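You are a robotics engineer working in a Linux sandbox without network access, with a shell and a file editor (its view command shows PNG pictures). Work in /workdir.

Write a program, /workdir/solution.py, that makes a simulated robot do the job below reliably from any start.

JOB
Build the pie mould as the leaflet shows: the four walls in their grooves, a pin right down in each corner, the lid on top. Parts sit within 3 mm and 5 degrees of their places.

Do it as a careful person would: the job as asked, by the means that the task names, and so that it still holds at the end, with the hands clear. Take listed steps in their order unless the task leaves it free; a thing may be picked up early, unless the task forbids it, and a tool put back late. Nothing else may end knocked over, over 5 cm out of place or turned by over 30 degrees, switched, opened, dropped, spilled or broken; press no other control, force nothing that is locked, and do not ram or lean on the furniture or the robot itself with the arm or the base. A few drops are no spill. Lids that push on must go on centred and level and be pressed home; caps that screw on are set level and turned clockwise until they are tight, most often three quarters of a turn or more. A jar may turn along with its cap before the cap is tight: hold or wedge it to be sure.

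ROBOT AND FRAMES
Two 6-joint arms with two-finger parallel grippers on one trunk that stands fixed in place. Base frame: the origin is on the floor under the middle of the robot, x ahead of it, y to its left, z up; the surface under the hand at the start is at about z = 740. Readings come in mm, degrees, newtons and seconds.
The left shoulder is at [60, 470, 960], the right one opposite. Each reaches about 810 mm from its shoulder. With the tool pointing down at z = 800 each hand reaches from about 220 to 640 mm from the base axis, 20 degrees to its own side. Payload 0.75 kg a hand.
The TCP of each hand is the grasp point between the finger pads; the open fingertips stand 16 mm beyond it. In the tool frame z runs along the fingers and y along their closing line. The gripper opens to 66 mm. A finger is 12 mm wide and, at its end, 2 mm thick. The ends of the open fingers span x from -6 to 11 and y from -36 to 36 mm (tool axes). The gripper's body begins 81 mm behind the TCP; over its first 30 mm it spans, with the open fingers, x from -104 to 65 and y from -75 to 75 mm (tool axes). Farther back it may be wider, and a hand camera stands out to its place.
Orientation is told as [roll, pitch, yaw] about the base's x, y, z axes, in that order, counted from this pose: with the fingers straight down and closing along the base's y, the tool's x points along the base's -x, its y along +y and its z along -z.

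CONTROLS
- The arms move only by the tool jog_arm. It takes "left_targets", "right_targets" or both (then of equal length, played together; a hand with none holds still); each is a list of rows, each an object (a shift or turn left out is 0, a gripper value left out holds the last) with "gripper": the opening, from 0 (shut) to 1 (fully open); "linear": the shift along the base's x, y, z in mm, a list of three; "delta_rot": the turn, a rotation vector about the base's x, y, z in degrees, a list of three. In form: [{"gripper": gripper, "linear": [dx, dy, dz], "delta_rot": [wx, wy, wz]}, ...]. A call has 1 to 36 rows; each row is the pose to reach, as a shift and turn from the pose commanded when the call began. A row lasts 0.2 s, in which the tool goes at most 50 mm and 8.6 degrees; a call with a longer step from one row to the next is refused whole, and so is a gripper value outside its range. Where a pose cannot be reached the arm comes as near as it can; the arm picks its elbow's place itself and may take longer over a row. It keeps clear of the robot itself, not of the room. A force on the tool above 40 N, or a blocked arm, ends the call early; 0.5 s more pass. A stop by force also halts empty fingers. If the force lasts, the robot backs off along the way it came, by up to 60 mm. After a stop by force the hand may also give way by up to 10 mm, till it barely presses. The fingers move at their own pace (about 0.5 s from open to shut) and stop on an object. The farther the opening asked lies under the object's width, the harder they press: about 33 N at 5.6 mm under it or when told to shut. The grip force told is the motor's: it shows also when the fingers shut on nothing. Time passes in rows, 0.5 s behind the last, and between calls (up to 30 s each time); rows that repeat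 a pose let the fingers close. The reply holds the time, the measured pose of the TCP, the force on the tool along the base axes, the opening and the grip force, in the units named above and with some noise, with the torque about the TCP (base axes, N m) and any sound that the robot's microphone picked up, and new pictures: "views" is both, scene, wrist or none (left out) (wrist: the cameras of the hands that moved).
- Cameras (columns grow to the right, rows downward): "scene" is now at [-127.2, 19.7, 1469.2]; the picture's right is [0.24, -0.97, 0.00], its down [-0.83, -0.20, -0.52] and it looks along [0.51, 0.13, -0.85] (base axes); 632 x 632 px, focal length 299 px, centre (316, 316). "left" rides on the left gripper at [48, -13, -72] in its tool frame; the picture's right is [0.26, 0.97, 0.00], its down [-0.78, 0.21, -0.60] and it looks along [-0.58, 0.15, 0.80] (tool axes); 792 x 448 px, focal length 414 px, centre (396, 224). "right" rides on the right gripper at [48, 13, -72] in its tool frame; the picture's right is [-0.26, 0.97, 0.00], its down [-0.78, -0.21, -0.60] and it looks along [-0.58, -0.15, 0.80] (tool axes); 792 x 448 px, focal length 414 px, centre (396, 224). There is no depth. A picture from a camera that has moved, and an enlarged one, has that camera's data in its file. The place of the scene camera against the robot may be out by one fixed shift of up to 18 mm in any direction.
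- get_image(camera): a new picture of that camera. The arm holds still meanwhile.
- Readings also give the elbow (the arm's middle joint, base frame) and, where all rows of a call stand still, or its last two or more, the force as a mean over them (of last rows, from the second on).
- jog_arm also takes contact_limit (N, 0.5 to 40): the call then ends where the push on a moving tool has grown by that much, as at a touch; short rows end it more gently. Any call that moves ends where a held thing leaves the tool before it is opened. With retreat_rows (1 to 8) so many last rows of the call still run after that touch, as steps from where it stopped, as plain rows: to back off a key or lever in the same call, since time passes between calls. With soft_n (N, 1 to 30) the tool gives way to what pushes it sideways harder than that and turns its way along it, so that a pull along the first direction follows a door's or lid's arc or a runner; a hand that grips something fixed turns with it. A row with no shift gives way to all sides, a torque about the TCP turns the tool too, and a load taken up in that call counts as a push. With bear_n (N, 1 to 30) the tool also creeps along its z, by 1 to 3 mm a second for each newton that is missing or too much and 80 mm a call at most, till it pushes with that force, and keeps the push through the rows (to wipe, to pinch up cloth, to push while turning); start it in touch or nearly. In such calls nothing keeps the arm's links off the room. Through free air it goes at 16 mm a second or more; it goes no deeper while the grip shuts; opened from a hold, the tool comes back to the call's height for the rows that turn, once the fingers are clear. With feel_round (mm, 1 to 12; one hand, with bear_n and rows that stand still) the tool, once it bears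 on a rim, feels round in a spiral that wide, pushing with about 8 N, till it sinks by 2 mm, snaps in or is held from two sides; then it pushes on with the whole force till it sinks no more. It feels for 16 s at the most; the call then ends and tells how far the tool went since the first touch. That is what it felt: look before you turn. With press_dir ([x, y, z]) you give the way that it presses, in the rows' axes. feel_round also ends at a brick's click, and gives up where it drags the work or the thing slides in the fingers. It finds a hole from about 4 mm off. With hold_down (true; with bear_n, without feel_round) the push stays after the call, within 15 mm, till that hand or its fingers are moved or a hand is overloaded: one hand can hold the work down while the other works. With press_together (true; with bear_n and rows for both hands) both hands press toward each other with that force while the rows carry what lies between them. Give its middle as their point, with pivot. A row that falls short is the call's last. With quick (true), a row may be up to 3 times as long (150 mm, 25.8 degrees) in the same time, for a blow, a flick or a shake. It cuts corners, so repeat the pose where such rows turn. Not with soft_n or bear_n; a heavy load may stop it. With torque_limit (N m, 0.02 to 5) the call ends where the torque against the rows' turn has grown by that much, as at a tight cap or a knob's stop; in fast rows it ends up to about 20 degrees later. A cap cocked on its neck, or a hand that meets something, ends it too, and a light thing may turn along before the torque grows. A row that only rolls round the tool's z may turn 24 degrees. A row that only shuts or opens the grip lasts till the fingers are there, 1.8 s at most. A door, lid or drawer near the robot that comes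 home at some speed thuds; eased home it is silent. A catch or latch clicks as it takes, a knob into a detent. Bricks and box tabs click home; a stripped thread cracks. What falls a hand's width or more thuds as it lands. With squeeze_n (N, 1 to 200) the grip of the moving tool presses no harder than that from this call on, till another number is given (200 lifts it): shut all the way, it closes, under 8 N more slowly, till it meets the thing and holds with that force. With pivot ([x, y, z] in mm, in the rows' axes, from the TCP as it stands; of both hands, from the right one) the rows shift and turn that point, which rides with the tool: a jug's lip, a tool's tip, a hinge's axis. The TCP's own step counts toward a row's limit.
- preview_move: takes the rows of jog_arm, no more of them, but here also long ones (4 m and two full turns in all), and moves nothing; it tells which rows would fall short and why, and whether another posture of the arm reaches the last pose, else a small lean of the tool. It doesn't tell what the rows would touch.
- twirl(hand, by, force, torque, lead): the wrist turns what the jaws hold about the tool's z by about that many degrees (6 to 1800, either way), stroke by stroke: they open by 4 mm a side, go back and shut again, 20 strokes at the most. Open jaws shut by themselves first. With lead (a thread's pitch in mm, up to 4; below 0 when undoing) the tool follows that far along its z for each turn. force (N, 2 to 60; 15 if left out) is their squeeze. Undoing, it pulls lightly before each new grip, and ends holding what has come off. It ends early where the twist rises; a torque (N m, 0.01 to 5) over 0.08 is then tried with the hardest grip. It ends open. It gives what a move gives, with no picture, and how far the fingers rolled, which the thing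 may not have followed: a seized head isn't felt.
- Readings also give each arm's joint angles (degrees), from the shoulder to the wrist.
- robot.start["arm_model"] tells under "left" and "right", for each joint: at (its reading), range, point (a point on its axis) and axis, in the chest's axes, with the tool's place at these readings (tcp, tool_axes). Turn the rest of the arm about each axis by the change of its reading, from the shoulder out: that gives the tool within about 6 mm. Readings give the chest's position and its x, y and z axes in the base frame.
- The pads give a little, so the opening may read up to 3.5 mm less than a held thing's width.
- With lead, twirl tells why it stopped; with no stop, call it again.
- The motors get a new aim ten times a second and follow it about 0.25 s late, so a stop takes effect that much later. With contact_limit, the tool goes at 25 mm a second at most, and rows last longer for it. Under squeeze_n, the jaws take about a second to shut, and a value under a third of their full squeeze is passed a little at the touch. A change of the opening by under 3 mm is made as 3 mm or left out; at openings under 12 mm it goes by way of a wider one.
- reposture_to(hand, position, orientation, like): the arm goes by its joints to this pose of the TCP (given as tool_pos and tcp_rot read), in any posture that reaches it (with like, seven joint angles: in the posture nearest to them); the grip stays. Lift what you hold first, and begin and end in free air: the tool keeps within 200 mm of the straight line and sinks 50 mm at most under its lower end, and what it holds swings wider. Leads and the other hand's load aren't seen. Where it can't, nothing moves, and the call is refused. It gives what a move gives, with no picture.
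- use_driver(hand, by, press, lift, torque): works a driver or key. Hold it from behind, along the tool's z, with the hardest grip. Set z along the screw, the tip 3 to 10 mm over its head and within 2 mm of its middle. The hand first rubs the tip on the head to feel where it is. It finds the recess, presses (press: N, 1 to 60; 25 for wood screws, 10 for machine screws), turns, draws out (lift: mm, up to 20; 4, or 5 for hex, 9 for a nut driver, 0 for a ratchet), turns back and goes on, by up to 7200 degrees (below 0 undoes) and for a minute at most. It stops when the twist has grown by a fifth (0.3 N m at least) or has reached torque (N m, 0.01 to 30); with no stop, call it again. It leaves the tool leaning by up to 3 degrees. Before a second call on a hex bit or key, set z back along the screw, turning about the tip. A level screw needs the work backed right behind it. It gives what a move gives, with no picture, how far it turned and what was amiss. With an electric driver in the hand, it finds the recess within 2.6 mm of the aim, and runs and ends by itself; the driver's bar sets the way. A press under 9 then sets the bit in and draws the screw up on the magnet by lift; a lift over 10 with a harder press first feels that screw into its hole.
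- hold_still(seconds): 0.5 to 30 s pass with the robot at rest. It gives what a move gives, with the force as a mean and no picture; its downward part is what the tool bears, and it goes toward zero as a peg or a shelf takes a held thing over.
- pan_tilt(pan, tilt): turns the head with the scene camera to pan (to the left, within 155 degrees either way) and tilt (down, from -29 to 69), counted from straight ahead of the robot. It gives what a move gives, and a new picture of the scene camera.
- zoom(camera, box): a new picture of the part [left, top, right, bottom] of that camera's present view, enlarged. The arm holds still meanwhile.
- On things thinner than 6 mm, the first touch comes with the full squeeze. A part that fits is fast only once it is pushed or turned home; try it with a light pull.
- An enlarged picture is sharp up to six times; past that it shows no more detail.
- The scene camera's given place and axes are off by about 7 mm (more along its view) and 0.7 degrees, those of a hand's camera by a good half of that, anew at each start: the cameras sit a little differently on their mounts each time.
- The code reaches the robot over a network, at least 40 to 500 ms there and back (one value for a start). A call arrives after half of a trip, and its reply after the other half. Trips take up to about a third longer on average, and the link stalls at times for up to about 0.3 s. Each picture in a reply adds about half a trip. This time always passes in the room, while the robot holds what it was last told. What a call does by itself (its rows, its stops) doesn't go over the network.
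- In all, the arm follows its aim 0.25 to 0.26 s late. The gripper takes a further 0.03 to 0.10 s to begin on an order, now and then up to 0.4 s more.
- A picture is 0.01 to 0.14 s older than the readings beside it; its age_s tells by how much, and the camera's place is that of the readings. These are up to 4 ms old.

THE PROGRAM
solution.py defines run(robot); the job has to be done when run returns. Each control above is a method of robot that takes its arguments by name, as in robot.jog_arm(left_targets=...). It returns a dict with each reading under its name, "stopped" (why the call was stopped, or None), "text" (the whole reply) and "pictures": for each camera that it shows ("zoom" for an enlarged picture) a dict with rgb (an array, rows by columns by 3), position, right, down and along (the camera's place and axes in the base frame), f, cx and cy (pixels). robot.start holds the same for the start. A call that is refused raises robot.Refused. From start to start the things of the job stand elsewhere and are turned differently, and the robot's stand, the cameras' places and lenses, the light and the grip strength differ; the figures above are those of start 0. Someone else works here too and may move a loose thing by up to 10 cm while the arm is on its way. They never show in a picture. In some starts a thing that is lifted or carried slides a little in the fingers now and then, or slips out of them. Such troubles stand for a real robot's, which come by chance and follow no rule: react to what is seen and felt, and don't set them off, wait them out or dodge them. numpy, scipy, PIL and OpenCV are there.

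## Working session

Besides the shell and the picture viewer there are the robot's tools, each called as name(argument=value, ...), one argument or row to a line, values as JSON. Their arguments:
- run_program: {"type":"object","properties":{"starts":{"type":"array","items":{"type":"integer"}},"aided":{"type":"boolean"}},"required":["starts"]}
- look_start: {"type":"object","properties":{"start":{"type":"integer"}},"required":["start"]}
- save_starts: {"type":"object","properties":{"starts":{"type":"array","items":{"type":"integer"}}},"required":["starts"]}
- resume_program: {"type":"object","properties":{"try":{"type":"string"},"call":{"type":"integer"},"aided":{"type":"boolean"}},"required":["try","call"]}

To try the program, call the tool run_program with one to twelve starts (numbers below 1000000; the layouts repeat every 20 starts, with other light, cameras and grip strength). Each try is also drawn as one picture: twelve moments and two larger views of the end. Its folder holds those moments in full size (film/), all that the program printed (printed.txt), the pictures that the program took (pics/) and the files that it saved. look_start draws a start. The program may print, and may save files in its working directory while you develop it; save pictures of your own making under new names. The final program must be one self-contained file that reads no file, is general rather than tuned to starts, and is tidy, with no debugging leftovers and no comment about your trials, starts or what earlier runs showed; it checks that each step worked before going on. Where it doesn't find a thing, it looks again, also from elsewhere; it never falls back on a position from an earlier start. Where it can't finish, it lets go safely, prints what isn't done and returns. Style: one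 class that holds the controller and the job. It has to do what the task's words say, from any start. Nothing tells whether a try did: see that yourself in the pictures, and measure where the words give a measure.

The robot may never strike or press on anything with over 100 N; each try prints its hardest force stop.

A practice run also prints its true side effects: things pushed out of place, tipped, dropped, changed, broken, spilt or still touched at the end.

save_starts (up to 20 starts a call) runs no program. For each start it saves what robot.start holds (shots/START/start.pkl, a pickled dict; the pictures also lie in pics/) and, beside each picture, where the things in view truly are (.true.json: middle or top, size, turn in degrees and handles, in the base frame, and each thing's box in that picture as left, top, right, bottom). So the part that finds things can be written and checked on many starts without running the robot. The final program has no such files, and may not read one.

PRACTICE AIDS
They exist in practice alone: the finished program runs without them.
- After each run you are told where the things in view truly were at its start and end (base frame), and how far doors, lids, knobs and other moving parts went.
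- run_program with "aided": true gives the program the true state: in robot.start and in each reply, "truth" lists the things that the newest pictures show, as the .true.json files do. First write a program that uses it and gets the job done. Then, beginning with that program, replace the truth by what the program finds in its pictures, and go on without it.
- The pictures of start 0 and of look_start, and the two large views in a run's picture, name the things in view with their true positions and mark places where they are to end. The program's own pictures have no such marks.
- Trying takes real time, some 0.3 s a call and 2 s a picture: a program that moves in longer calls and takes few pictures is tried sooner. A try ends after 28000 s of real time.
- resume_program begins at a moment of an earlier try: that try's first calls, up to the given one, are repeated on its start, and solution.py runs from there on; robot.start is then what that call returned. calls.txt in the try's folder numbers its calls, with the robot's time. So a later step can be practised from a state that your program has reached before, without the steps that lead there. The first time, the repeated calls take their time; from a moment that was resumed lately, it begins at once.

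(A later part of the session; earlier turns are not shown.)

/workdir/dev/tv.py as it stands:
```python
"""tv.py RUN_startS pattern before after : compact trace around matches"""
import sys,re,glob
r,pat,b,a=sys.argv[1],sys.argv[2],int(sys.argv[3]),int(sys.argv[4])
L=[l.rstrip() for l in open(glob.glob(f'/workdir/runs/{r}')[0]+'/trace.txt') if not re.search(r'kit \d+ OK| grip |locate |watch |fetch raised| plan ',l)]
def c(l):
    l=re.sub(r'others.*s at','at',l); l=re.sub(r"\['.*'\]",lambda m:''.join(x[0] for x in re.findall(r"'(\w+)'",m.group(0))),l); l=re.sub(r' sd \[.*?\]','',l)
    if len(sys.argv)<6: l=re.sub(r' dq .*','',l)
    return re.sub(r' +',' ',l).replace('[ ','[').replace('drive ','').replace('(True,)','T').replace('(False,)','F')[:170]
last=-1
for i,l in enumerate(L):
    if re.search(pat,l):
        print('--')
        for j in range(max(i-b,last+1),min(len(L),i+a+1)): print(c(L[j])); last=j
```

run_program(
  starts=[80,81,82,83,84,86,87,89,90,91,95,98],
  aided=true,
)

```text
start 80: the program ran to its end; ended at 1102 s after 565 calls; force stops 0; side effects: none; picture: runs/019_start80/film.png
truly, at the start (base frame, mm): long mould wall middle [245.0, 365.0, 788.0], turned -90.0 degrees; short mould wall middle [365.0, 425.0, 788.0], turned -90.0 degrees; long mould wall middle [305.0, 365.0, 788.0], turned -90.0 degrees; short mould wall middle [365.0, 303.0, 788.0], turned -90.0 degrees; corner pin middle [244.0, -40.0, 792.0], turned -90.0 degrees; corner pin middle [244.0, -85.0, 792.0], turned -90.0 degrees; corner pin middle [244.0, -131.0, 792.0], turned -90.0 degrees; corner pin middle [244.0, -175.0, 792.0], turned -90.0 degrees; wooden mould lid middle [340.0, -105.0, 773.0], turned -90.0 degrees; mould board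 middle [380.0, 130.0, 761.0], turned -90.0 degrees; mould base middle [410.0, 130.0, 759.0], turned -90.0 degrees; leaflet middle [692.0, 49.0, 873.0], turned -90.0 degrees
truly, at the end (base frame, mm): long mould wall middle [370.0, 129.0, 792.0], turned 90.0 degrees; short mould wall middle [410.0, 220.0, 792.0], turned 0.0 degrees; long mould wall middle [450.0, 130.0, 792.0], turned -90.0 degrees; short mould wall middle [410.0, 40.0, 792.0], turned 0.0 degrees; corner pin middle [450.0, 220.0, 804.0], turned 89.0 degrees; corner pin middle [371.0, 219.0, 804.0], turned -178.0 degrees; corner pin middle [451.0, 40.0, 804.0], turned -150.0 degrees; corner pin middle [370.0, 39.0, 804.0], turned 149.0 degrees; wooden mould lid middle [409.0, 129.0, 842.0], turned -90.0 degrees; mould base middle [410.0, 130.0, 759.0], turned -90.0 degrees; mould board middle [380.0, 130.0, 761.0], turned -90.0 degrees; leaflet middle [692.0, 49.0, 873.0], turned -90.0 degrees
Setback: INJECTED drop of the left short wall at [-15.5 231.7 135.6].
The mould is built.
cpu 162.076125256

start 81: the program ran to its end; ended at 1096 s after 504 calls; force stops 0; side effects: none; picture: runs/019_start81/film.png
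truly, at the start (base frame, mm): long mould wall middle [295.0, 215.0, 788.0], turned -90.0 degrees; short mould wall middle [415.0, 275.0, 788.0], turned -90.0 degrees; long mould wall middle [355.0, 215.0, 788.0], turned -90.0 degrees; short mould wall middle [415.0, 153.0, 788.0], turned -90.0 degrees; corner pin middle [294.0, -190.0, 792.0], turned -90.0 degrees; corner pin middle [294.0, -235.0, 792.0], turned -90.0 degrees; corner pin middle [294.0, -281.0, 792.0], turned -90.0 degrees; corner pin middle [294.0, -325.0, 792.0], turned -90.0 degrees; wooden mould lid middle [390.0, -255.0, 773.0], turned -90.0 degrees; mould board middle [430.0, -20.0, 761.0], turned -90.0 degrees; mould base middle [460.0, -20.0, 759.0], turned -90.0 degrees
truly, at the end (base frame, mm): long mould wall middle [420.0, -21.0, 792.0], turned 90.0 degrees; short mould wall middle [460.0, 70.0, 792.0], turned 0.0 degrees; long mould wall middle [500.0, -20.0, 792.0], turned -90.0 degrees; short mould wall middle [461.0, -110.0, 792.0], turned 1.0 degrees; corner pin middle [500.0, 70.0, 804.0], turned -118.0 degrees; corner pin middle [420.0, 70.0, 804.0], turned -5.0 degrees; corner pin middle [501.0, -110.0, 804.0], turned 60.0 degrees; corner pin middle [421.0, -111.0, 804.0], turned -149.0 degrees; wooden mould lid middle [459.0, -21.0, 842.0], turned -90.0 degrees; mould base middle [460.0, -20.0, 759.0], turned -90.0 degrees; mould board middle [430.0, -20.0, 761.0], turned -90.0 degrees; leaflet middle [779.0, -22.0, 873.0], turned -80.0 degrees
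Setback: INJECTED drop of the right short wall at [-101.2   12.7  186.1].
Setback: the left arm fell short: out of reach.
Setback: the right arm does not reach.
Setback: INJECTED drop of the near left pin at [-111.1  -62.2  111.4].
The mould is built.
cpu 188.669057163

start 82: the program ran to its end; ended at 391 s after 117 calls; force stops 0; side effects: none; picture: runs/019_start82/film.png
truly, at the start (base frame, mm): long mould wall middle [395.0, 265.0, 788.0], turned -90.0 degrees; short mould wall middle [515.0, 325.0, 788.0], turned -90.0 degrees; long mould wall middle [455.0, 265.0, 788.0], turned -90.0 degrees; short mould wall middle [515.0, 203.0, 788.0], turned -90.0 degrees; corner pin middle [394.0, -140.0, 792.0], turned -90.0 degrees; corner pin middle [394.0, -185.0, 792.0], turned -90.0 degrees; corner pin middle [394.0, -230.0, 792.0], turned -90.0 degrees; corner pin middle [394.0, -275.0, 792.0], turned -90.0 degrees; wooden mould lid middle [490.0, -205.0, 773.0], turned -90.0 degrees; mould board middle [530.0, 30.0, 761.0], turned -90.0 degrees; mould base middle [560.0, 30.0, 759.0], turned -90.0 degrees
truly, at the end (base frame, mm): long mould wall middle [520.0, 31.0, 792.0], turned -90.0 degrees; short mould wall middle [515.0, 325.0, 788.0], turned -90.0 degrees; long mould wall middle [641.0, 53.0, 762.0], turned -90.0 degrees; short mould wall middle [515.0, 203.0, 788.0], turned -90.0 degrees; corner pin middle [394.0, -140.0, 792.0], turned -90.0 degrees; corner pin middle [394.0, -185.0, 792.0], turned -90.0 degrees; corner pin middle [394.0, -230.0, 792.0], turned -90.0 degrees; corner pin middle [394.0, -275.0, 792.0], turned -90.0 degrees; wooden mould lid middle [490.0, -205.0, 773.0], turned -90.0 degrees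; mould base middle [560.0, 30.0, 759.0], turned -90.0 degrees; mould board middle [530.0, 30.0, 761.0], turned -90.0 degrees; leaflet middle [847.0, -22.0, 873.0], turned -91.0 degrees
Setback: INJECTED drop of the far long wall at [35.5 24.1 80.5].
Setback: no hand can bring the far long wall to its place.
Setback: no hand can bring the far long wall to its place.
Setback: no hand can bring the far long wall to its place.
Setback: no hand can bring the far long wall to its place.
Setback: no hand can bring the far long wall to its place.
Setback: no hand can bring the far long wall to its place.
Setback: no hand can bring the far long wall to its place.
Stopped: the far long wall will not go into its place.
Not in place: far long wall, left short wall, right short wall, far left pin, near right pin, near left pin, far right pin, lid.
cpu 159.893012062

start 83: the program ran to its end; ended at 1031 s after 449 calls; force stops 0; side effects: none; picture: runs/019_start83/film.png
truly, at the start (base frame, mm): long mould wall middle [395.0, 365.0, 788.0], turned -90.0 degrees; short mould wall middle [515.0, 425.0, 788.0], turned -90.0 degrees; long mould wall middle [455.0, 365.0, 788.0], turned -90.0 degrees; short mould wall middle [515.0, 303.0, 788.0], turned -90.0 degrees; corner pin middle [394.0, -40.0, 792.0], turned -90.0 degrees; corner pin middle [394.0, -85.0, 792.0], turned -90.0 degrees; corner pin middle [394.0, -131.0, 792.0], turned -90.0 degrees; corner pin middle [394.0, -175.0, 792.0], turned -90.0 degrees; wooden mould lid middle [490.0, -105.0, 773.0], turned -90.0 degrees; mould board middle [530.0, 130.0, 761.0], turned -90.0 degrees; mould base middle [560.0, 130.0, 759.0], turned -90.0 degrees
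truly, at the end (base frame, mm): long mould wall middle [520.0, 129.0, 792.0], turned -90.0 degrees; short mould wall middle [560.0, 220.0, 792.0], turned 0.0 degrees; long mould wall middle [600.0, 129.0, 792.0], turned 90.0 degrees; short mould wall middle [560.0, 39.0, 792.0], turned 0.0 degrees; corner pin middle [600.0, 220.0, 804.0], turned -56.0 degrees; corner pin middle [520.0, 219.0, 804.0], turned -74.0 degrees; corner pin middle [600.0, 38.0, 804.0], turned -74.0 degrees; corner pin middle [521.0, 38.0, 804.0], turned -114.0 degrees; wooden mould lid middle [559.0, 129.0, 842.0], turned -90.0 degrees; mould board middle [530.0, 130.0, 761.0], turned -90.0 degrees; mould base middle [560.0, 130.0, 759.0], turned -90.0 degrees; leaflet middle [854.0, 152.0, 873.0], turned -99.0 degrees
[68] STOPPED stopped in row 29 (left hand): the held thing left the tool; the commanded pose is now the measured one
Setback: the left arm fell short: stopped in row 29 (left hand): the held thing left the tool; the commanded pose is now the measured one.
Setback: INJECTED drop of the right short wall at [ 13.1  77.6 165.3].
Setback: no hand reaches the leaning far long wall.
Setback: no hand reaches the leaning far long wall.
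Setback: no hand reaches the leaning far long wall.
Setback: INJECTED drop of the near right pin at [ -80.9 -221.9  111. ].
The mould is built.
cpu 184.556229064

start 84: the program ran to its end; ended at 1110 s after 496 calls; force stops 0; side effects: none; picture: runs/019_start84/film.png
truly, at the start (base frame, mm): long mould wall middle [295.0, 265.0, 788.0], turned -90.0 degrees; short mould wall middle [415.0, 325.0, 788.0], turned -90.0 degrees; long mould wall middle [355.0, 265.0, 788.0], turned -90.0 degrees; short mould wall middle [415.0, 203.0, 788.0], turned -90.0 degrees; corner pin middle [294.0, -140.0, 792.0], turned -90.0 degrees; corner pin middle [294.0, -185.0, 792.0], turned -90.0 degrees; corner pin middle [294.0, -230.0, 792.0], turned -90.0 degrees; corner pin middle [294.0, -275.0, 792.0], turned -90.0 degrees; wooden mould lid middle [390.0, -205.0, 773.0], turned -90.0 degrees; mould board middle [430.0, 30.0, 761.0], turned -90.0 degrees; mould base middle [460.0, 30.0, 759.0], turned -90.0 degrees; leaflet middle [745.0, 73.0, 873.0], turned -95.0 degrees
truly, at the end (base frame, mm): long mould wall middle [420.0, 31.0, 792.0], turned 90.0 degrees; short mould wall middle [461.0, 120.0, 792.0], turned 0.0 degrees; long mould wall middle [500.0, 30.0, 792.0], turned 90.0 degrees; short mould wall middle [460.0, -60.0, 792.0], turned 0.0 degrees; corner pin middle [500.0, 120.0, 804.0], turned -89.0 degrees; corner pin middle [420.0, 120.0, 804.0], turned 121.0 degrees; corner pin middle [500.0, -60.0, 804.0], turned 169.0 degrees; corner pin middle [420.0, -60.0, 804.0], turned -166.0 degrees; wooden mould lid middle [460.0, 31.0, 842.0], turned -90.0 degrees; mould base middle [460.0, 30.0, 759.0], turned -90.0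 degrees; mould board middle [430.0, 30.0, 761.0], turned -90.0 degrees; leaflet middle [745.0, 73.0, 873.0], turned -95.0 degrees
Setback: INJECTED drop of the far long wall at [-90.7 222.  130.7].
Setback: INJECTED drop of the far right pin at [-107.8 -214.9  115.2].
The mould is built.
cpu 164.181499045

start 86: the program ran to its end; ended at 1654 s after 533 calls; force stops 0; side effects: none; picture: runs/019_start86/film.png
truly, at the start (base frame, mm): long mould wall middle [345.0, 365.0, 788.0], turned -90.0 degrees; short mould wall middle [465.0, 425.0, 788.0], turned -90.0 degrees; long mould wall middle [405.0, 365.0, 788.0], turned -90.0 degrees; short mould wall middle [465.0, 303.0, 788.0], turned -90.0 degrees; corner pin middle [344.0, -40.0, 792.0], turned -90.0 degrees; corner pin middle [344.0, -85.0, 792.0], turned -90.0 degrees; corner pin middle [344.0, -130.0, 792.0], turned -90.0 degrees; corner pin middle [344.0, -175.0, 792.0], turned -90.0 degrees; wooden mould lid middle [440.0, -105.0, 773.0], turned -90.0 degrees; mould board middle [480.0, 130.0, 761.0], turned -90.0 degrees; mould base middle [510.0, 130.0, 759.0], turned -90.0 degrees
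truly, at the end (base frame, mm): long mould wall middle [471.0, 130.0, 792.0], turned -90.0 degrees; short mould wall middle [516.0, 40.0, 792.0], turned -180.0 degrees; long mould wall middle [367.0, -4.0, 788.0], turned 87.0 degrees; short mould wall middle [509.0, 105.0, 765.0], turned 90.0 degrees; corner pin middle [528.0, 84.0, 767.0], turned 4.0 degrees; corner pin middle [344.0, -86.0, 792.0], turned -91.0 degrees; corner pin middle [344.0, -131.0, 792.0], turned -90.0 degrees; corner pin middle [344.0, -176.0, 792.0], turned -90.0 degrees; wooden mould lid middle [440.0, -105.0, 773.0], turned -90.0 degrees; mould base middle [511.0, 130.0, 759.0], turned -90.0 degrees; mould board middle [480.0, 130.0, 761.0], turned -90.0 degrees; leaflet middle [808.0, 127.0, 873.0], turned -99.0 degrees
Setback: INJECTED drop of the right short wall at [ 21.3 -12.9 156.7].
Setback: the fingers missed the right short wall.
Setback: no hand can bring the right short wall to its place.
Setback: INJECTED drop of the far left pin at [-15.   -7.3 138. ].
Setback: no hand can bring the far left pin to its place.
Setback: the left short wall or the base is not where it was.
Setback: the left short wall is not to be found.
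Setback: the right arm does not reach.
[388] STOPPED stopped in row 14 (left hand): the held thing left the tool; the commanded pose is now the measured one
Setback: the left arm fell short: stopped in row 14 (left hand): the held thing left the tool; the commanded pose is now the measured one.
Setback: no hand can bring the far long wall to its place.
Setback: the far long wall or the base is not where it was.
Setback: the left hand has no room at its goal.
Setback: the left hand has no room at its goal.
Setback: the left hand has no room at its goal.
Setback: the left hand has no room at its goal.
Setback: the left short wall is not to be found.
Setback: the left hand has no room at its goal.
Setback: the left hand has no room at its goal.
Setback: the left hand has no room at its goal.
Setback: the left hand has no room at its goal.
Stopped: the far long wall will not go into its place.
Not in place: far long wall, left short wall, right short wall, far left pin, near right pin, near left pin, far right pin, lid.
cpu 580.516786572

start 87: the program ran to its end; ended at 606 s after 218 calls; force stops 0; side effects: none; picture: runs/019_start87/film.png
truly, at the start (base frame, mm): long mould wall middle [295.0, 365.0, 788.0], turned -90.0 degrees; short mould wall middle [415.0, 425.0, 788.0], turned -90.0 degrees; long mould wall middle [355.0, 365.0, 788.0], turned -90.0 degrees; short mould wall middle [415.0, 303.0, 788.0], turned -90.0 degrees; corner pin middle [294.0, -40.0, 792.0], turned -90.0 degrees; corner pin middle [294.0, -85.0, 792.0], turned -90.0 degrees; corner pin middle [294.0, -130.0, 792.0], turned -90.0 degrees; corner pin middle [294.0, -175.0, 792.0], turned -90.0 degrees; wooden mould lid middle [390.0, -105.0, 773.0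], turned -90.0 degrees; mould base middle [460.0, 130.0, 759.0], turned -90.0 degrees; mould board middle [430.0, 130.0, 761.0], turned -90.0 degrees; leaflet middle [738.0, 29.0, 873.0], turned -85.0 degrees
truly, at the end (base frame, mm): long mould wall middle [420.0, 130.0, 792.0], turned -90.0 degrees; short mould wall middle [461.0, 220.0, 792.0], turned 0.0 degrees; long mould wall middle [500.0, 130.0, 792.0], turned 90.0 degrees; short mould wall middle [458.0, 108.0, 765.0], turned 90.0 degrees; corner pin middle [294.0, -40.0, 792.0], turned -90.0 degrees; corner pin middle [294.0, -85.0, 792.0], turned -90.0 degrees; corner pin middle [294.0, -131.0, 792.0], turned -90.0 degrees; corner pin middle [294.0, -175.0, 792.0], turned -90.0 degrees; wooden mould lid middle [390.0, -105.0, 773.0], turned -90.0 degrees; mould base middle [460.0, 130.0, 759.0], turned -90.0 degrees; mould board middle [430.0, 130.0, 761.0], turned -90.0 degrees; leaflet middle [738.0, 29.0, 873.0], turned -85.0 degrees
Setback: INJECTED drop of the right short wall at [ 16.1 -11.8 172.6].
Setback: no hand can bring the right short wall to its place.
Setback: the right short wall is not to be found.
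Setback: no hand can bring the right short wall to its place.
Setback: no hand can bring the right short wall to its place.
Setback: no hand can bring the right short wall to its place.
Setback: no hand can bring the right short wall to its place.
Setback: no hand can bring the right short wall to its place.
Setback: no hand can bring the right short wall to its place.
Stopped: the right short wall will not go into its place.
Not in place: right short wall, far left pin, near right pin, near left pin, far right pin, lid.
cpu 201.850189737

start 89: the program ran to its end; ended at 1027 s after 396 calls; force stops 0; side effects: none; picture: runs/019_start89/film.png
truly, at the start (base frame, mm): long mould wall middle [445.0, 265.0, 788.0], turned -90.0 degrees; short mould wall middle [565.0, 325.0, 788.0], turned -90.0 degrees; long mould wall middle [505.0, 265.0, 788.0], turned -90.0 degrees; short mould wall middle [565.0, 203.0, 788.0], turned -90.0 degrees; corner pin middle [444.0, -140.0, 792.0], turned -90.0 degrees; corner pin middle [444.0, -185.0, 792.0], turned -90.0 degrees; corner pin middle [444.0, -230.0, 792.0], turned -90.0 degrees; corner pin middle [444.0, -275.0, 792.0], turned -90.0 degrees; wooden mould lid middle [540.0, -205.0, 773.0], turned -90.0 degrees; mould board middle [580.0, 30.0, 761.0], turned -90.0 degrees; mould base middle [610.0, 30.0, 759.0], turned -90.0 degrees
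truly, at the end (base frame, mm): long mould wall middle [576.0, 33.0, 792.0], turned -88.0 degrees; short mould wall middle [613.0, 124.0, 792.0], turned 2.0 degrees; long mould wall middle [656.0, 36.0, 792.0], turned -88.0 degrees; short mould wall middle [619.0, -55.0, 792.0], turned -178.0 degrees; corner pin middle [653.0, 125.0, 804.0], turned -102.0 degrees; corner pin middle [444.0, -186.0, 792.0], turned -90.0 degrees; corner pin middle [444.0, -231.0, 792.0], turned -90.0 degrees; corner pin middle [579.0, -57.0, 804.0], turned 86.0 degrees; wooden mould lid middle [540.0, -205.0, 773.0], turned -90.0 degrees; mould base middle [616.0, 34.0, 759.0], turned -88.0 degrees; mould board middle [580.0, 30.0, 761.0], turned -90.0 degrees; leaflet middle [912.0, -26.0, 873.0], turned -78.0 degrees
Setback: INJECTED drop of the right short wall at [-116.4  -82.5  224.7].
Setback: INJECTED drop of the near right pin at [ -79.2 -219.1  117.6].
Setback: something is in the way of the right hand.
Setback: no hand can bring the far long wall to its place.
Setback: no hand can bring the far long wall to its place.
Setback: no hand can bring the far long wall to its place.
Setback: no hand can bring the far long wall to its place.
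Setback: no hand can bring the far long wall to its place.
Setback: no hand can bring the far long wall to its place.
Setback: no hand can bring the far long wall to its place.
Setback: no hand can bring the far long wall to its place.
Stopped: the far long wall will not go into its place.
Not in place: far long wall, far left pin, near left pin, far right pin, lid.
cpu 224.849756484

start 90: the program ran to its end; ended at 1146 s after 447 calls; force stops 0; side effects: none; picture: runs/019_start90/film.png
truly, at the start (base frame, mm): long mould wall middle [345.0, 165.0, 788.0], turned -90.0 degrees; short mould wall middle [465.0, 225.0, 788.0], turned -90.0 degrees; long mould wall middle [405.0, 165.0, 788.0], turned -90.0 degrees; short mould wall middle [465.0, 103.0, 788.0], turned -90.0 degrees; corner pin middle [344.0, -240.0, 792.0], turned -90.0 degrees; corner pin middle [344.0, -285.0, 792.0], turned -90.0 degrees; corner pin middle [344.0, -331.0, 792.0], turned -90.0 degrees; corner pin middle [344.0, -375.0, 792.0], turned -90.0 degrees; wooden mould lid middle [440.0, -305.0, 773.0], turned -90.0 degrees; mould board middle [480.0, -70.0, 761.0], turned -90.0 degrees; mould base middle [510.0, -70.0, 759.0], turned -90.0 degrees
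truly, at the end (base frame, mm): long mould wall middle [470.0, -70.0, 792.0], turned -90.0 degrees; short mould wall middle [510.0, 20.0, 792.0], turned 0.0 degrees; long mould wall middle [550.0, -70.0, 792.0], turned 90.0 degrees; short mould wall middle [510.0, -160.0, 792.0], turned 180.0 degrees; corner pin middle [550.0, 20.0, 804.0], turned 45.0 degrees; corner pin middle [471.0, 20.0, 804.0], turned 0.0 degrees; corner pin middle [550.0, -160.0, 804.0], turned 104.0 degrees; corner pin middle [470.0, -160.0, 804.0], turned 72.0 degrees; wooden mould lid middle [510.0, -71.0, 842.0], turned -90.0 degrees; mould base middle [510.0, -70.0, 759.0], turned -90.0 degrees; mould board middle [480.0, -70.0, 761.0], turned -90.0 degrees; leaflet middle [791.0, -152.0, 873.0], turned -84.0 degrees
Setback: INJECTED drop of the far long wall at [ 15.3  86.4 118.7].
Setback: INJECTED drop of the near right pin at [ -63.1 -165.6  134. ].
The mould is built.
cpu 152.596979432

start 91: the program ran to its end; ended at 1115 s after 452 calls; force stops 0; side effects: none; picture: runs/019_start91/film.png
truly, at the start (base frame, mm): long mould wall middle [345.0, 265.0, 788.0], turned -90.0 degrees; short mould wall middle [465.0, 325.0, 788.0], turned -90.0 degrees; long mould wall middle [405.0, 265.0, 788.0], turned -90.0 degrees; short mould wall middle [465.0, 203.0, 788.0], turned -90.0 degrees; corner pin middle [344.0, -140.0, 792.0], turned -90.0 degrees; corner pin middle [344.0, -185.0, 792.0], turned -90.0 degrees; corner pin middle [344.0, -231.0, 792.0], turned -90.0 degrees; corner pin middle [344.0, -275.0, 792.0], turned -90.0 degrees; wooden mould lid middle [440.0, -205.0, 773.0], turned -90.0 degrees; mould board middle [480.0, 30.0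, 761.0], turned -90.0 degrees; mould base middle [510.0, 30.0, 759.0], turned -90.0 degrees
truly, at the end (base frame, mm): long mould wall middle [470.0, 29.0, 792.0], turned 90.0 degrees; short mould wall middle [511.0, 120.0, 792.0], turned -180.0 degrees; long mould wall middle [550.0, 29.0, 792.0], turned -90.0 degrees; short mould wall middle [511.0, -61.0, 792.0], turned 180.0 degrees; corner pin middle [551.0, 120.0, 804.0], turned -120.0 degrees; corner pin middle [471.0, 119.0, 804.0], turned 16.0 degrees; corner pin middle [551.0, -60.0, 804.0], turned 0.0 degrees; corner pin middle [471.0, -61.0, 804.0], turned 97.0 degrees; wooden mould lid middle [511.0, 30.0, 842.0], turned -90.0 degrees; mould base middle [510.0, 30.0, 759.0], turned -90.0 degrees; mould board middle [480.0, 30.0, 761.0], turned -90.0 degrees; leaflet middle [812.0, 23.0, 873.0], turned -96.0 degrees
Setback: INJECTED drop of the left short wall at [-15.9 236.2 133. ].
Setback: the left short wall has moved.
Setback: INJECTED drop of the near right pin at [-147.8 -282.5  104.7].
Setback: the lid or the base is not where it was.
The mould is built.
cpu 175.556020956

start 95: the program ran to its end; ended at 1158 s after 344 calls; force stops 0; side effects: none; picture: runs/019_start95/film.png
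truly, at the start (base frame, mm): long mould wall middle [395.0, 215.0, 788.0], turned -90.0 degrees; short mould wall middle [515.0, 275.0, 788.0], turned -90.0 degrees; long mould wall middle [455.0, 215.0, 788.0], turned -90.0 degrees; short mould wall middle [515.0, 153.0, 788.0], turned -90.0 degrees; corner pin middle [394.0, -190.0, 792.0], turned -90.0 degrees; corner pin middle [394.0, -235.0, 792.0], turned -90.0 degrees; corner pin middle [394.0, -281.0, 792.0], turned -90.0 degrees; corner pin middle [394.0, -325.0, 792.0], turned -90.0 degrees; wooden mould lid middle [490.0, -255.0, 773.0], turned -90.0 degrees; mould board middle [530.0, -20.0, 761.0], turned -90.0 degrees; mould base middle [560.0, -20.0, 759.0], turned -90.0 degrees
truly, at the end (base frame, mm): long mould wall middle [519.0, -21.0, 792.0], turned -90.0 degrees; short mould wall middle [561.0, 70.0, 792.0], turned 0.0 degrees; long mould wall middle [600.0, -21.0, 792.0], turned -90.0 degrees; short mould wall middle [534.0, -84.0, 800.0], turned -105.0 degrees; corner pin middle [394.0, -190.0, 792.0], turned -90.0 degrees; wooden mould lid middle [490.0, -255.0, 773.0], turned -90.0 degrees; mould base middle [560.0, -20.0, 759.0], turned -90.0 degrees; mould board middle [530.0, -20.0, 761.0], turned -90.0 degrees; leaflet middle [820.0, -60.0, 873.0], turned -90.0 degrees
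Setback: INJECTED drop of the right short wall at [-10.8 -85.7 136.4].
Setback: the right short wall is not to be found.
Setback: the right short wall or the base is not where it was.
Setback: the fingers missed the right short wall.
Setback: the right short wall or the base is not where it was.
Setback: the right short wall or the base is not where it was.
Setback: the right short wall or the base is not where it was.
Setback: the right short wall is not to be found.
Setback: the right short wall is not to be found.
Setback: the right short wall is not to be found.
Stopped: the right short wall will not go into its place.
Not in place: right short wall, far left pin, near right pin, near left pin, far right pin, lid.
cpu 447.726079466

start 98: the program ran to its end; ended at 913 s after 432 calls; force stops 0; side effects: none; picture: runs/019_start98/film.png
truly, at the start (base frame, mm): long mould wall middle [445.0, 365.0, 788.0], turned -90.0 degrees; short mould wall middle [565.0, 425.0, 788.0], turned -90.0 degrees; long mould wall middle [505.0, 365.0, 788.0], turned -90.0 degrees; short mould wall middle [565.0, 303.0, 788.0], turned -90.0 degrees; corner pin middle [444.0, -40.0, 792.0], turned -90.0 degrees; corner pin middle [444.0, -86.0, 792.0], turned -90.0 degrees; corner pin middle [444.0, -131.0, 792.0], turned -90.0 degrees; corner pin middle [444.0, -175.0, 792.0], turned -90.0 degrees; wooden mould lid middle [540.0, -105.0, 773.0], turned -90.0 degrees; mould board middle [580.0, 130.0, 761.0], turned -90.0 degrees; mould base middle [610.0, 130.0, 759.0], turned -90.0 degrees
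truly, at the end (base frame, mm): long mould wall middle [570.0, 130.0, 792.0], turned 90.0 degrees; short mould wall middle [611.0, 221.0, 792.0], turned 0.0 degrees; long mould wall middle [650.0, 131.0, 792.0], turned -90.0 degrees; short mould wall middle [611.0, 41.0, 792.0], turned 0.0 degrees; corner pin middle [650.0, 222.0, 804.0], turned 73.0 degrees; corner pin middle [570.0, 221.0, 804.0], turned -90.0 degrees; corner pin middle [651.0, 40.0, 804.0], turned -74.0 degrees; corner pin middle [571.0, 40.0, 804.0], turned -160.0 degrees; wooden mould lid middle [609.0, 129.0, 842.0], turned -90.0 degrees; mould base middle [610.0, 130.0, 759.0], turned -90.0 degrees; mould board middle [580.0, 130.0, 761.0], turned -90.0 degrees; leaflet middle [924.0, 90.0, 873.0], turned -98.0 degrees
Setback: INJECTED drop of the near long wall at [-165.7  203.1  168.5].
Setback: INJECTED drop of the far left pin at [-128.7 -140.3  125.5].
The mould is built.
cpu 137.932725371
```

```bash
cd /workdir/dev && python3 tv.py 019_start89 'work_on raised.*in the way' 14 34 | grep -v "gap\|back_off\|review$" | cut -c1-150
```

```text
--
[309 751s] pick right near right pin
[309 751s] reach right near right pin
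[311 770s] right rows 34 () at [-41.1 -110. 97.7] miss [-1. 0. -0.6]
[312 770s] fit#168 s near right pin 1 BAD q 1.71 n 7 m 8 chi 0 at [35.2 -101. 0.4] turn [-55.7 -12.4] | err [0.3 -0.7 -2.2] tilt 85.2/89 yaw -76.0
[312 770s] fit#169 s near right pin 1 BAD q 1.73 n 7 m 8 chi 0 at [35.2 -101. 0.4] turn [-55.7 -12.4] | err [0.3 -0.7 -2.2] tilt 85.2/89 yaw -76.0
[313 773s] right rows 6 () at [-86. -117.3 136.5] miss [-1. 0.1 -0.3]
[314 773s] fit#171 s near right pin 1 OK q 1.65 n 30 m 31 chi 0 at [35.5 -100.9 0.5] turn [-55.7 -12.4] | err [0.6 -0.5 -2.4] tilt 85.5/89 yaw -76.0
[315 776s] right rows 6 () at [-40.4 -110. 99.4] miss [-0.3 0.2 1.1]
[317 782s] right rows 13 T at [-32.3 -113.1 60.9] miss [6.3 1.9 27.3]
[317 782s] reach raised RuntimeError('something is in the way of the right hand')
[317 782s] pick raised RuntimeError('something is in the way of the right hand')
[317 782s] work_on raised RuntimeError('something is in the way of the right hand')
[317 782s] recover near right pin
[320 787s] right rows 8 F at [-32.5 -113.6 83.8] miss [-0.6 0.1 -3.2]
[320 787s] work_on near right pin
[320 787s] search near right pin
[322 799s] right rows 48 () at [-18.9 -135.5 203.3] miss [-0.3 0.8 -2.3]
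[325 800s] scan near right pin 110
[325 800s] fit#174 sr near right pin 1 OK q 1.69 n 100 m 109 chi 0 at [34.8 -99.2 3.4] turn [-55.6 -13.6] | err [1. -0.7 -0.5] tilt 87.0/89 yaw -76.0
[325 800s] fit#175 sr right short wall 1 OK q 1.35 n 266 m 196 chi 4 at [1. -89.8 4. ] turn [0.6 -0.1 179.5] | err [0.2 0.2 0. ] tilt 0.4/0 yaw 180.0
[325 800s] work_on near right pin
[325 800s] fetch near right pin
[325 800s] pick right near right pin
[325 800s] reach right near right pin
[327 821s] right rows 42 () at [-41.9 -110.7 98.6] miss [-0.7 -0.5 -0.2]
[328 821s] fit#177 s near right pin 1 OK q 1.62 n 21 m 21 chi 1 at [35.1 -99.6 3.7] turn [-55.7 -13.1] | err [1.2 -0.8 -0.4] tilt 87.3/89 yaw -76.0
[330 827s] right rows 12 T at [-37.1 -115.4 34.9] miss [2. -0.5 0.4]
[331 830s] right rows 8 F at [-39.2 -116.5 8.6] miss [-0.5 0.3 0.1]
[333 834s] right rows 8 F at [-39. -116.4 35.9] miss [-0. 0.2 -2.9]
[334 837s] right rows 8 F at [-40.2 -116.8 57. ] miss [-1.1 -0.4 -3.8]
[334 837s] insert near right pin
[334 837s] mouth near right pin
[336 837s] fit#179 l kit 9 BAD q 0.78 n 1111 m 196 chi 7 others [195, 193] 0.3s
[336 837s] fit#180 sl right short wall 1 BAD q 0.88 n 271 m 71 chi 7 at [1. -89.8 4. ] turn [0.6 -0.1 179.5] | err [-2.8 0.2 0. ] tilt 0.4/0 yaw -179.
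[336 837s] fit#181 sl right short wall 1 OK q 1.40 n 255 m 195 chi 14 at [8.3 -89.9 5.1] turn [2.2 6.6 179.4] | err [5.2 2.8 1. ] tilt 4.5/0 yaw -179.
```

```bash
cd /workdir/dev && python3 tv.py 019_start86 'work_on raised.*INJECTED drop of the far left' 0 150 | grep "fit#\|work_on\|straighten\|pick \|insert" | cut -c1-160 | head -48
```

```text
[269 721s] work_on raised RuntimeError('INJECTED drop of the far left pin at [-15. -7.3 138. ]')
[273 728s] work_on far left pin
[282 760s] fit#146 sl far left pin 1 OK q 1.54 n 56 m 52 chi 0 at [17.1 -9.4 15.3] turn [-5.7 -57. ] | err [-0.8 -0.2 1.1] tilt 87.3/83 yaw 13.0
[282 760s] fit#147 sl right short wall 1 OK q 1.53 n 186 m 171 chi 3 at [-0. -89.9 3.7] turn [0.1 -9.5 179.6] | err [0. 0.3 -0.5] tilt 6.1/6 yaw 180.0
[282 760s] work_on right short wall
[282 760s] straighten right short wall
[287 779s] fit#151 srl right short wall 1 OK q 1.45 n 385 m 327 chi 2 at [-0.3 -89.7 3.9] turn [0.8 -9. 179.7] | err [-0. 0.6 -0.3] tilt 5.8/6 yaw 180.0
[298 800s] fit#155 srl right short wall 1 OK q 1.52 n 479 m 441 chi 2 at [-0.2 -89.9 3.8] turn [0.3 -1. 179.9] | err [-0. -0.3 -0.2] tilt 0.7/1 yaw 180.0
[301 800s] work_on far left pin
[301 800s] work_on raised RuntimeError('no hand can bring the far left pin to its place')
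[303 809s] work_on far left pin
[312 839s] fit#163 sl far left pin 1 OK q 1.57 n 42 m 41 chi 0 at [22.2 -12.1 -1.9] turn [-9.5 -53.9] | err [0.6 -1.7 -6.2] tilt 73.0/83 yaw 6.0
[312 839s] fit#164 sl left short wall 1 BAD q 0.64 n 195 m 7 chi 0 at [-0.6 90.1 4.2] turn [-0.1 0.5 -180. ] | err [1.4 114.9 27.2] tilt 0.3/78 yaw 89.0
[312 839s] fit#165 sl left short wall 1 BAD q 0.64 n 195 m 7 chi 0 at [-0.6 90.1 4.2] turn [-0.1 0.5 -180. ] | err [1.4 114.9 27.2] tilt 0.3/78 yaw 89.0
[312 839s] fit#166 sl right short wall 1 OK q 1.33 n 206 m 150 chi 0 at [-0.5 -89.6 3.7] turn [0.3 -1.5 180. ] | err [-0.4 -0.2 -0.3] tilt 1.0/1 yaw 180.0
[312 839s] work_on left short wall
[322 895s] fit#173 sr left short wall 1 OK q 1.31 n 37 m 26 chi 0 at [-18.5 726.1 60.7] turn [129.6 120.2 6.2] | err [-13.3 751.4 11.8] tilt 174.9/78 yaw 89.0
[322 895s] work_on left short wall
[323 922s] pick left left short wall
[325 928s] fit#174 s kit 10 BAD q 0.00 n 0 m -inf chi 0 others [] 0.0s
[326 928s] fit#175 r kit 10 BAD q 0.00 n 0 m -inf chi 0 others [] 0.0s
[327 928s] fit#176 l kit 10 BAD q 0.00 n 0 m -inf chi 0 others [] 0.0s
[327 928s] fit#177 srl left short wall 1 BAD q 0.10 n 380 m -191 chi 5 at [-18.5 726.1 60.7] turn [129.6 120.2 6.2] | err [-13.3 751.4 11.8] tilt 174.9/78 yaw 8
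[327 928s] fit#178 srl left short wall 1 BAD q 0.25 n 420 m -159 chi 14 at [-18.5 726.1 60.7] turn [129.6 120.2 6.2] | err [-13.3 751.4 11.8] tilt 174.9/78 yaw 
[329 934s] fit#179 s kit 10 BAD q 0.00 n 0 m -inf chi 0 others [] 0.0s
[330 934s] fit#180 r kit 10 BAD q 0.00 n 0 m -inf chi 0 others [] 0.0s
[331 934s] fit#181 l kit 10 BAD q 0.00 n 0 m -inf chi 0 others [] 0.0s
[331 934s] fit#182 srl left short wall 1 BAD q 0.17 n 427 m -192 chi 9 at [-18.5 726.1 60.7] turn [129.6 120.2 6.2] | err [-13.3 751.4 11.8] tilt 174.9/78 yaw 8
[331 934s] fit#183 srl left short wall 1 BAD q 0.34 n 421 m -147 chi 54 at [-18.5 726.1 60.7] turn [129.6 120.2 6.2] | err [-13.3 751.4 11.8] tilt 174.9/78 yaw 
[331 934s] pick raised RuntimeError('the left short wall or the base is not where it was')
[331 934s] work_on raised RuntimeError('the left short wall or the base is not where it was')
[333 938s] work_on left short wall
[346 995s] work_on raised RuntimeError('the left short wall is not to be found')
[348 1018s] work_on left short wall
[360 1070s] fit#196 sr left short wall 1 OK q 1.60 n 55 m 50 chi 6 at [37.1 -33.1 75.9] turn [-107.5 99. -17.6] | err [58.1 0.8 33.6] tilt 144.5/78 yaw 89.0
[360 1070s] work_on left short wall
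[361 1099s] pick left left short wall
```

```bash
cd /workdir/dev && python3 tv.py 019_start89 '^\[336 .*fit#181' 0 75 | grep "fit#\|work_on" | cut -c1-160 | head -30; echo; python3 tv.py 019_start86 'work_on raised.*INJECTED drop of the right' 0 110 | grep "fit#\|work_on\|straighten\|pick \|insert" | cut -c1-160 | head -22
```

```text
[336 837s] fit#181 sl right short wall 1 OK q 1.40 n 255 m 195 chi 14 at [8.3 -89.9 5.1] turn [2.2 6.6 179.4] | err [5.2 2.8 1. ] tilt 4.5/0 yaw -179.0
[340 856s] fit#184 sl base 1 BAD q 1.04 n 492 m 194 chi 32 at [-0. 0. 0.] turn [0. 0. -0.] | err [-0. 0. 0.] tilt 0.0/0 yaw -88.0
[340 856s] fit#185 sl base 1 OK q 1.47 n 379 m 323 chi 12 at [5.7 4.2 0. ] turn [0. 0. 1.6] | err [5.7 4.2 0. ] tilt 0.0/0 yaw -88.0
[340 856s] fit#186 sl near right pin 1 OK q 1.62 n 65 m 66 chi 0 at [-29. -83.2 96.3] turn [-1.1 0.3] | err [6.2 4. -0.7] tilt 1.1/2 yaw 79.0
[344 862s] fit#189 sl near right pin 1 OK q 1.63 n 63 m 65 chi 0 at [-30.8 -85. 82.9] turn [-0.2 0.5] | err [6.1 4.3 -0.1] tilt 0.5/0 yaw 78.0
[354 883s] fit#193 srl near right pin 1 OK q 1.47 n 89 m 67 chi 16 at [-35.2 -86.9 11.5] turn [2.9 0.5] | err [3.9 4.4 -0.6] tilt 3.0/0 yaw 86.0
[357 883s] fit#196 l kit 10 BAD q 0.87 n 1005 m 266 chi 4 others [] 0.1s
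[357 883s] work_on far long wall
[357 883s] work_on raised RuntimeError('no hand can bring the far long wall to its place')
[359 890s] work_on far long wall
[364 903s] fit#199 sl far long wall 1 OK q 1.41 n 356 m 287 chi 1 at [40.6 3.3 5.6] turn [-0.8 2. 0.6] | err [1.9 1.8 1.6] tilt 2.2/0 yaw -88.0
[364 903s] fit#200 sl near long wall 1 OK q 1.52 n 405 m 359 chi 17 at [-39. 2.7 4.2] turn [-0.4 3.7 1.3] | err [3.3 4. 0.2] tilt 3.8/0 yaw -88.0
[364 903s] fit#201 sl left short wall 1 OK q 1.27 n 231 m 146 chi 13 at [1.9 92.5 4.2] turn [-1.1 0.7 1.8] | err [5.4 3.2 0.1] tilt 1.3/0 yaw 2.0
[364 903s] work_on far long wall
[364 903s] work_on raised RuntimeError('no hand can bring the far long wall to its place')
[366 922s] work_on far long wall
[369 923s] fit#204 sl far long wall 1 OK q 1.38 n 298 m 229 chi 4 at [40.6 4.7 5.7] turn [-1.3 2. 0. ] | err [1.8 3.5 1.6] tilt 2.3/0 yaw -88.0
[369 923s] fit#205 sl left short wall 1 OK q 1.31 n 243 m 172 chi 1 at [2.2 93.2 4.1] turn [-0.6 0.7 1.9] | err [5.6 3.6 0.1] tilt 0.9/0 yaw 2.0
[369 923s] work_on far long wall
[369 923s] work_on raised RuntimeError('no hand can bring the far long wall to its place')
[371 940s] work_on far long wall
[374 941s] fit#208 sl far long wall 1 OK q 1.33 n 282 m 204 chi 3 at [55.6 5.9 64.4] turn [173.7 1.5 -46.4] | err [-2.4 3.6 -6.8] tilt 150.1/0 yaw -88.0
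[374 941s] fit#209 sl left short wall 1 OK q 1.28 n 233 m 159 chi 0 at [2.4 93.2 4.1] turn [-0.6 0.6 1.9] | err [5.8 3.6 0.1] tilt 0.8/0 yaw 2.0
[374 941s] work_on far long wall
[374 941s] work_on raised RuntimeError('no hand can bring the far long wall to its place')
[376 958s] work_on far long wall

[146 357s] work_on raised RuntimeError('INJECTED drop of the right short wall at [21.3 -12.9 156.7]')
[150 365s] work_on right short wall
[159 393s] fit#86 sl right short wall 1 OK q 1.41 n 200 m 161 chi 0 at [-0.5 111.9 7.4] turn [-0.8 -19.5 178.7] | err [-0.8 11.1 2.6] tilt 12.4/6 yaw 180.0
[159 393s] fit#87 sl left short wall 1 OK q 1.38 n 125 m 95 chi 3 at [-0.4 89.7 3.8] turn [-0.3 -9.1 -179.8] | err [-0.3 0.3 -0.3] tilt 5.8/6 yaw 180.0
[159 393s] work_on left short wall
[159 393s] straighten left short wall
[163 417s] fit#91 srl left short wall 1 OK q 1.60 n 460 m 457 chi 3 at [-0.7 89.8 4.4] turn [0. -8.6 -179.7] | err [-0.7 0.3 0.2] tilt 5.5/6 yaw 180.0
[173 437s] fit#95 srl left short wall 1 OK q 1.61 n 559 m 560 chi 4 at [-0.7 90.1 4.3] turn [-0. 0.7 -180. ] | err [-0.7 -0.2 0.3] tilt 0.4/0 yaw 180.0
[176 437s] work_on right short wall
[177 447s] pick left right short wall
[183 461s] fit#102 srl right short wall 1 OK q 1.28 n 426 m 271 chi 23 at [-0.7 107.1 6.6] turn [0.2 -22.2 178.5] | err [-0.7 8.3 1.5] tilt 14.2/0 yaw 180.0
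[188 474s] pick raised RuntimeError('the fingers missed the right short wall')
[188 474s] work_on raised RuntimeError('the fingers missed the right short wall')
[190 476s] work_on right short wall
[200 510s] fit#107 sl right short wall 1 OK q 1.44 n 79 m 62 chi 6 at [38.2 -31.1 9.6] turn [-85.5 -65.4 79.3] | err [3.4 -3.1 -11.9] tilt 95.5/87 yaw 88.0
[200 510s] work_on right short wall
[200 510s] work_on raised RuntimeError('no hand can bring the right short wall to its place')
[202 528s] work_on right short wall
[214 584s] fit#114 sr right short wall 1 OK q 1.21 n 107 m 64 chi 1 at [0.9 106.1 7.1] turn [-0.9 21.1 -178.4] | err [0.3 7.7 2.1] tilt 13.5/0 yaw 180.0
[214 584s] work_on right short wall
[215 612s] pick left right short wall
[219 617s] fit#118 srl right short wall 1 OK q 1.54 n 282 m 254 chi 17 at [0.9 101.6 5.3] turn [-0. -15. 179.2] | err [-0.1 5.6 0.9] tilt 9.5/0 yaw 180.0
```

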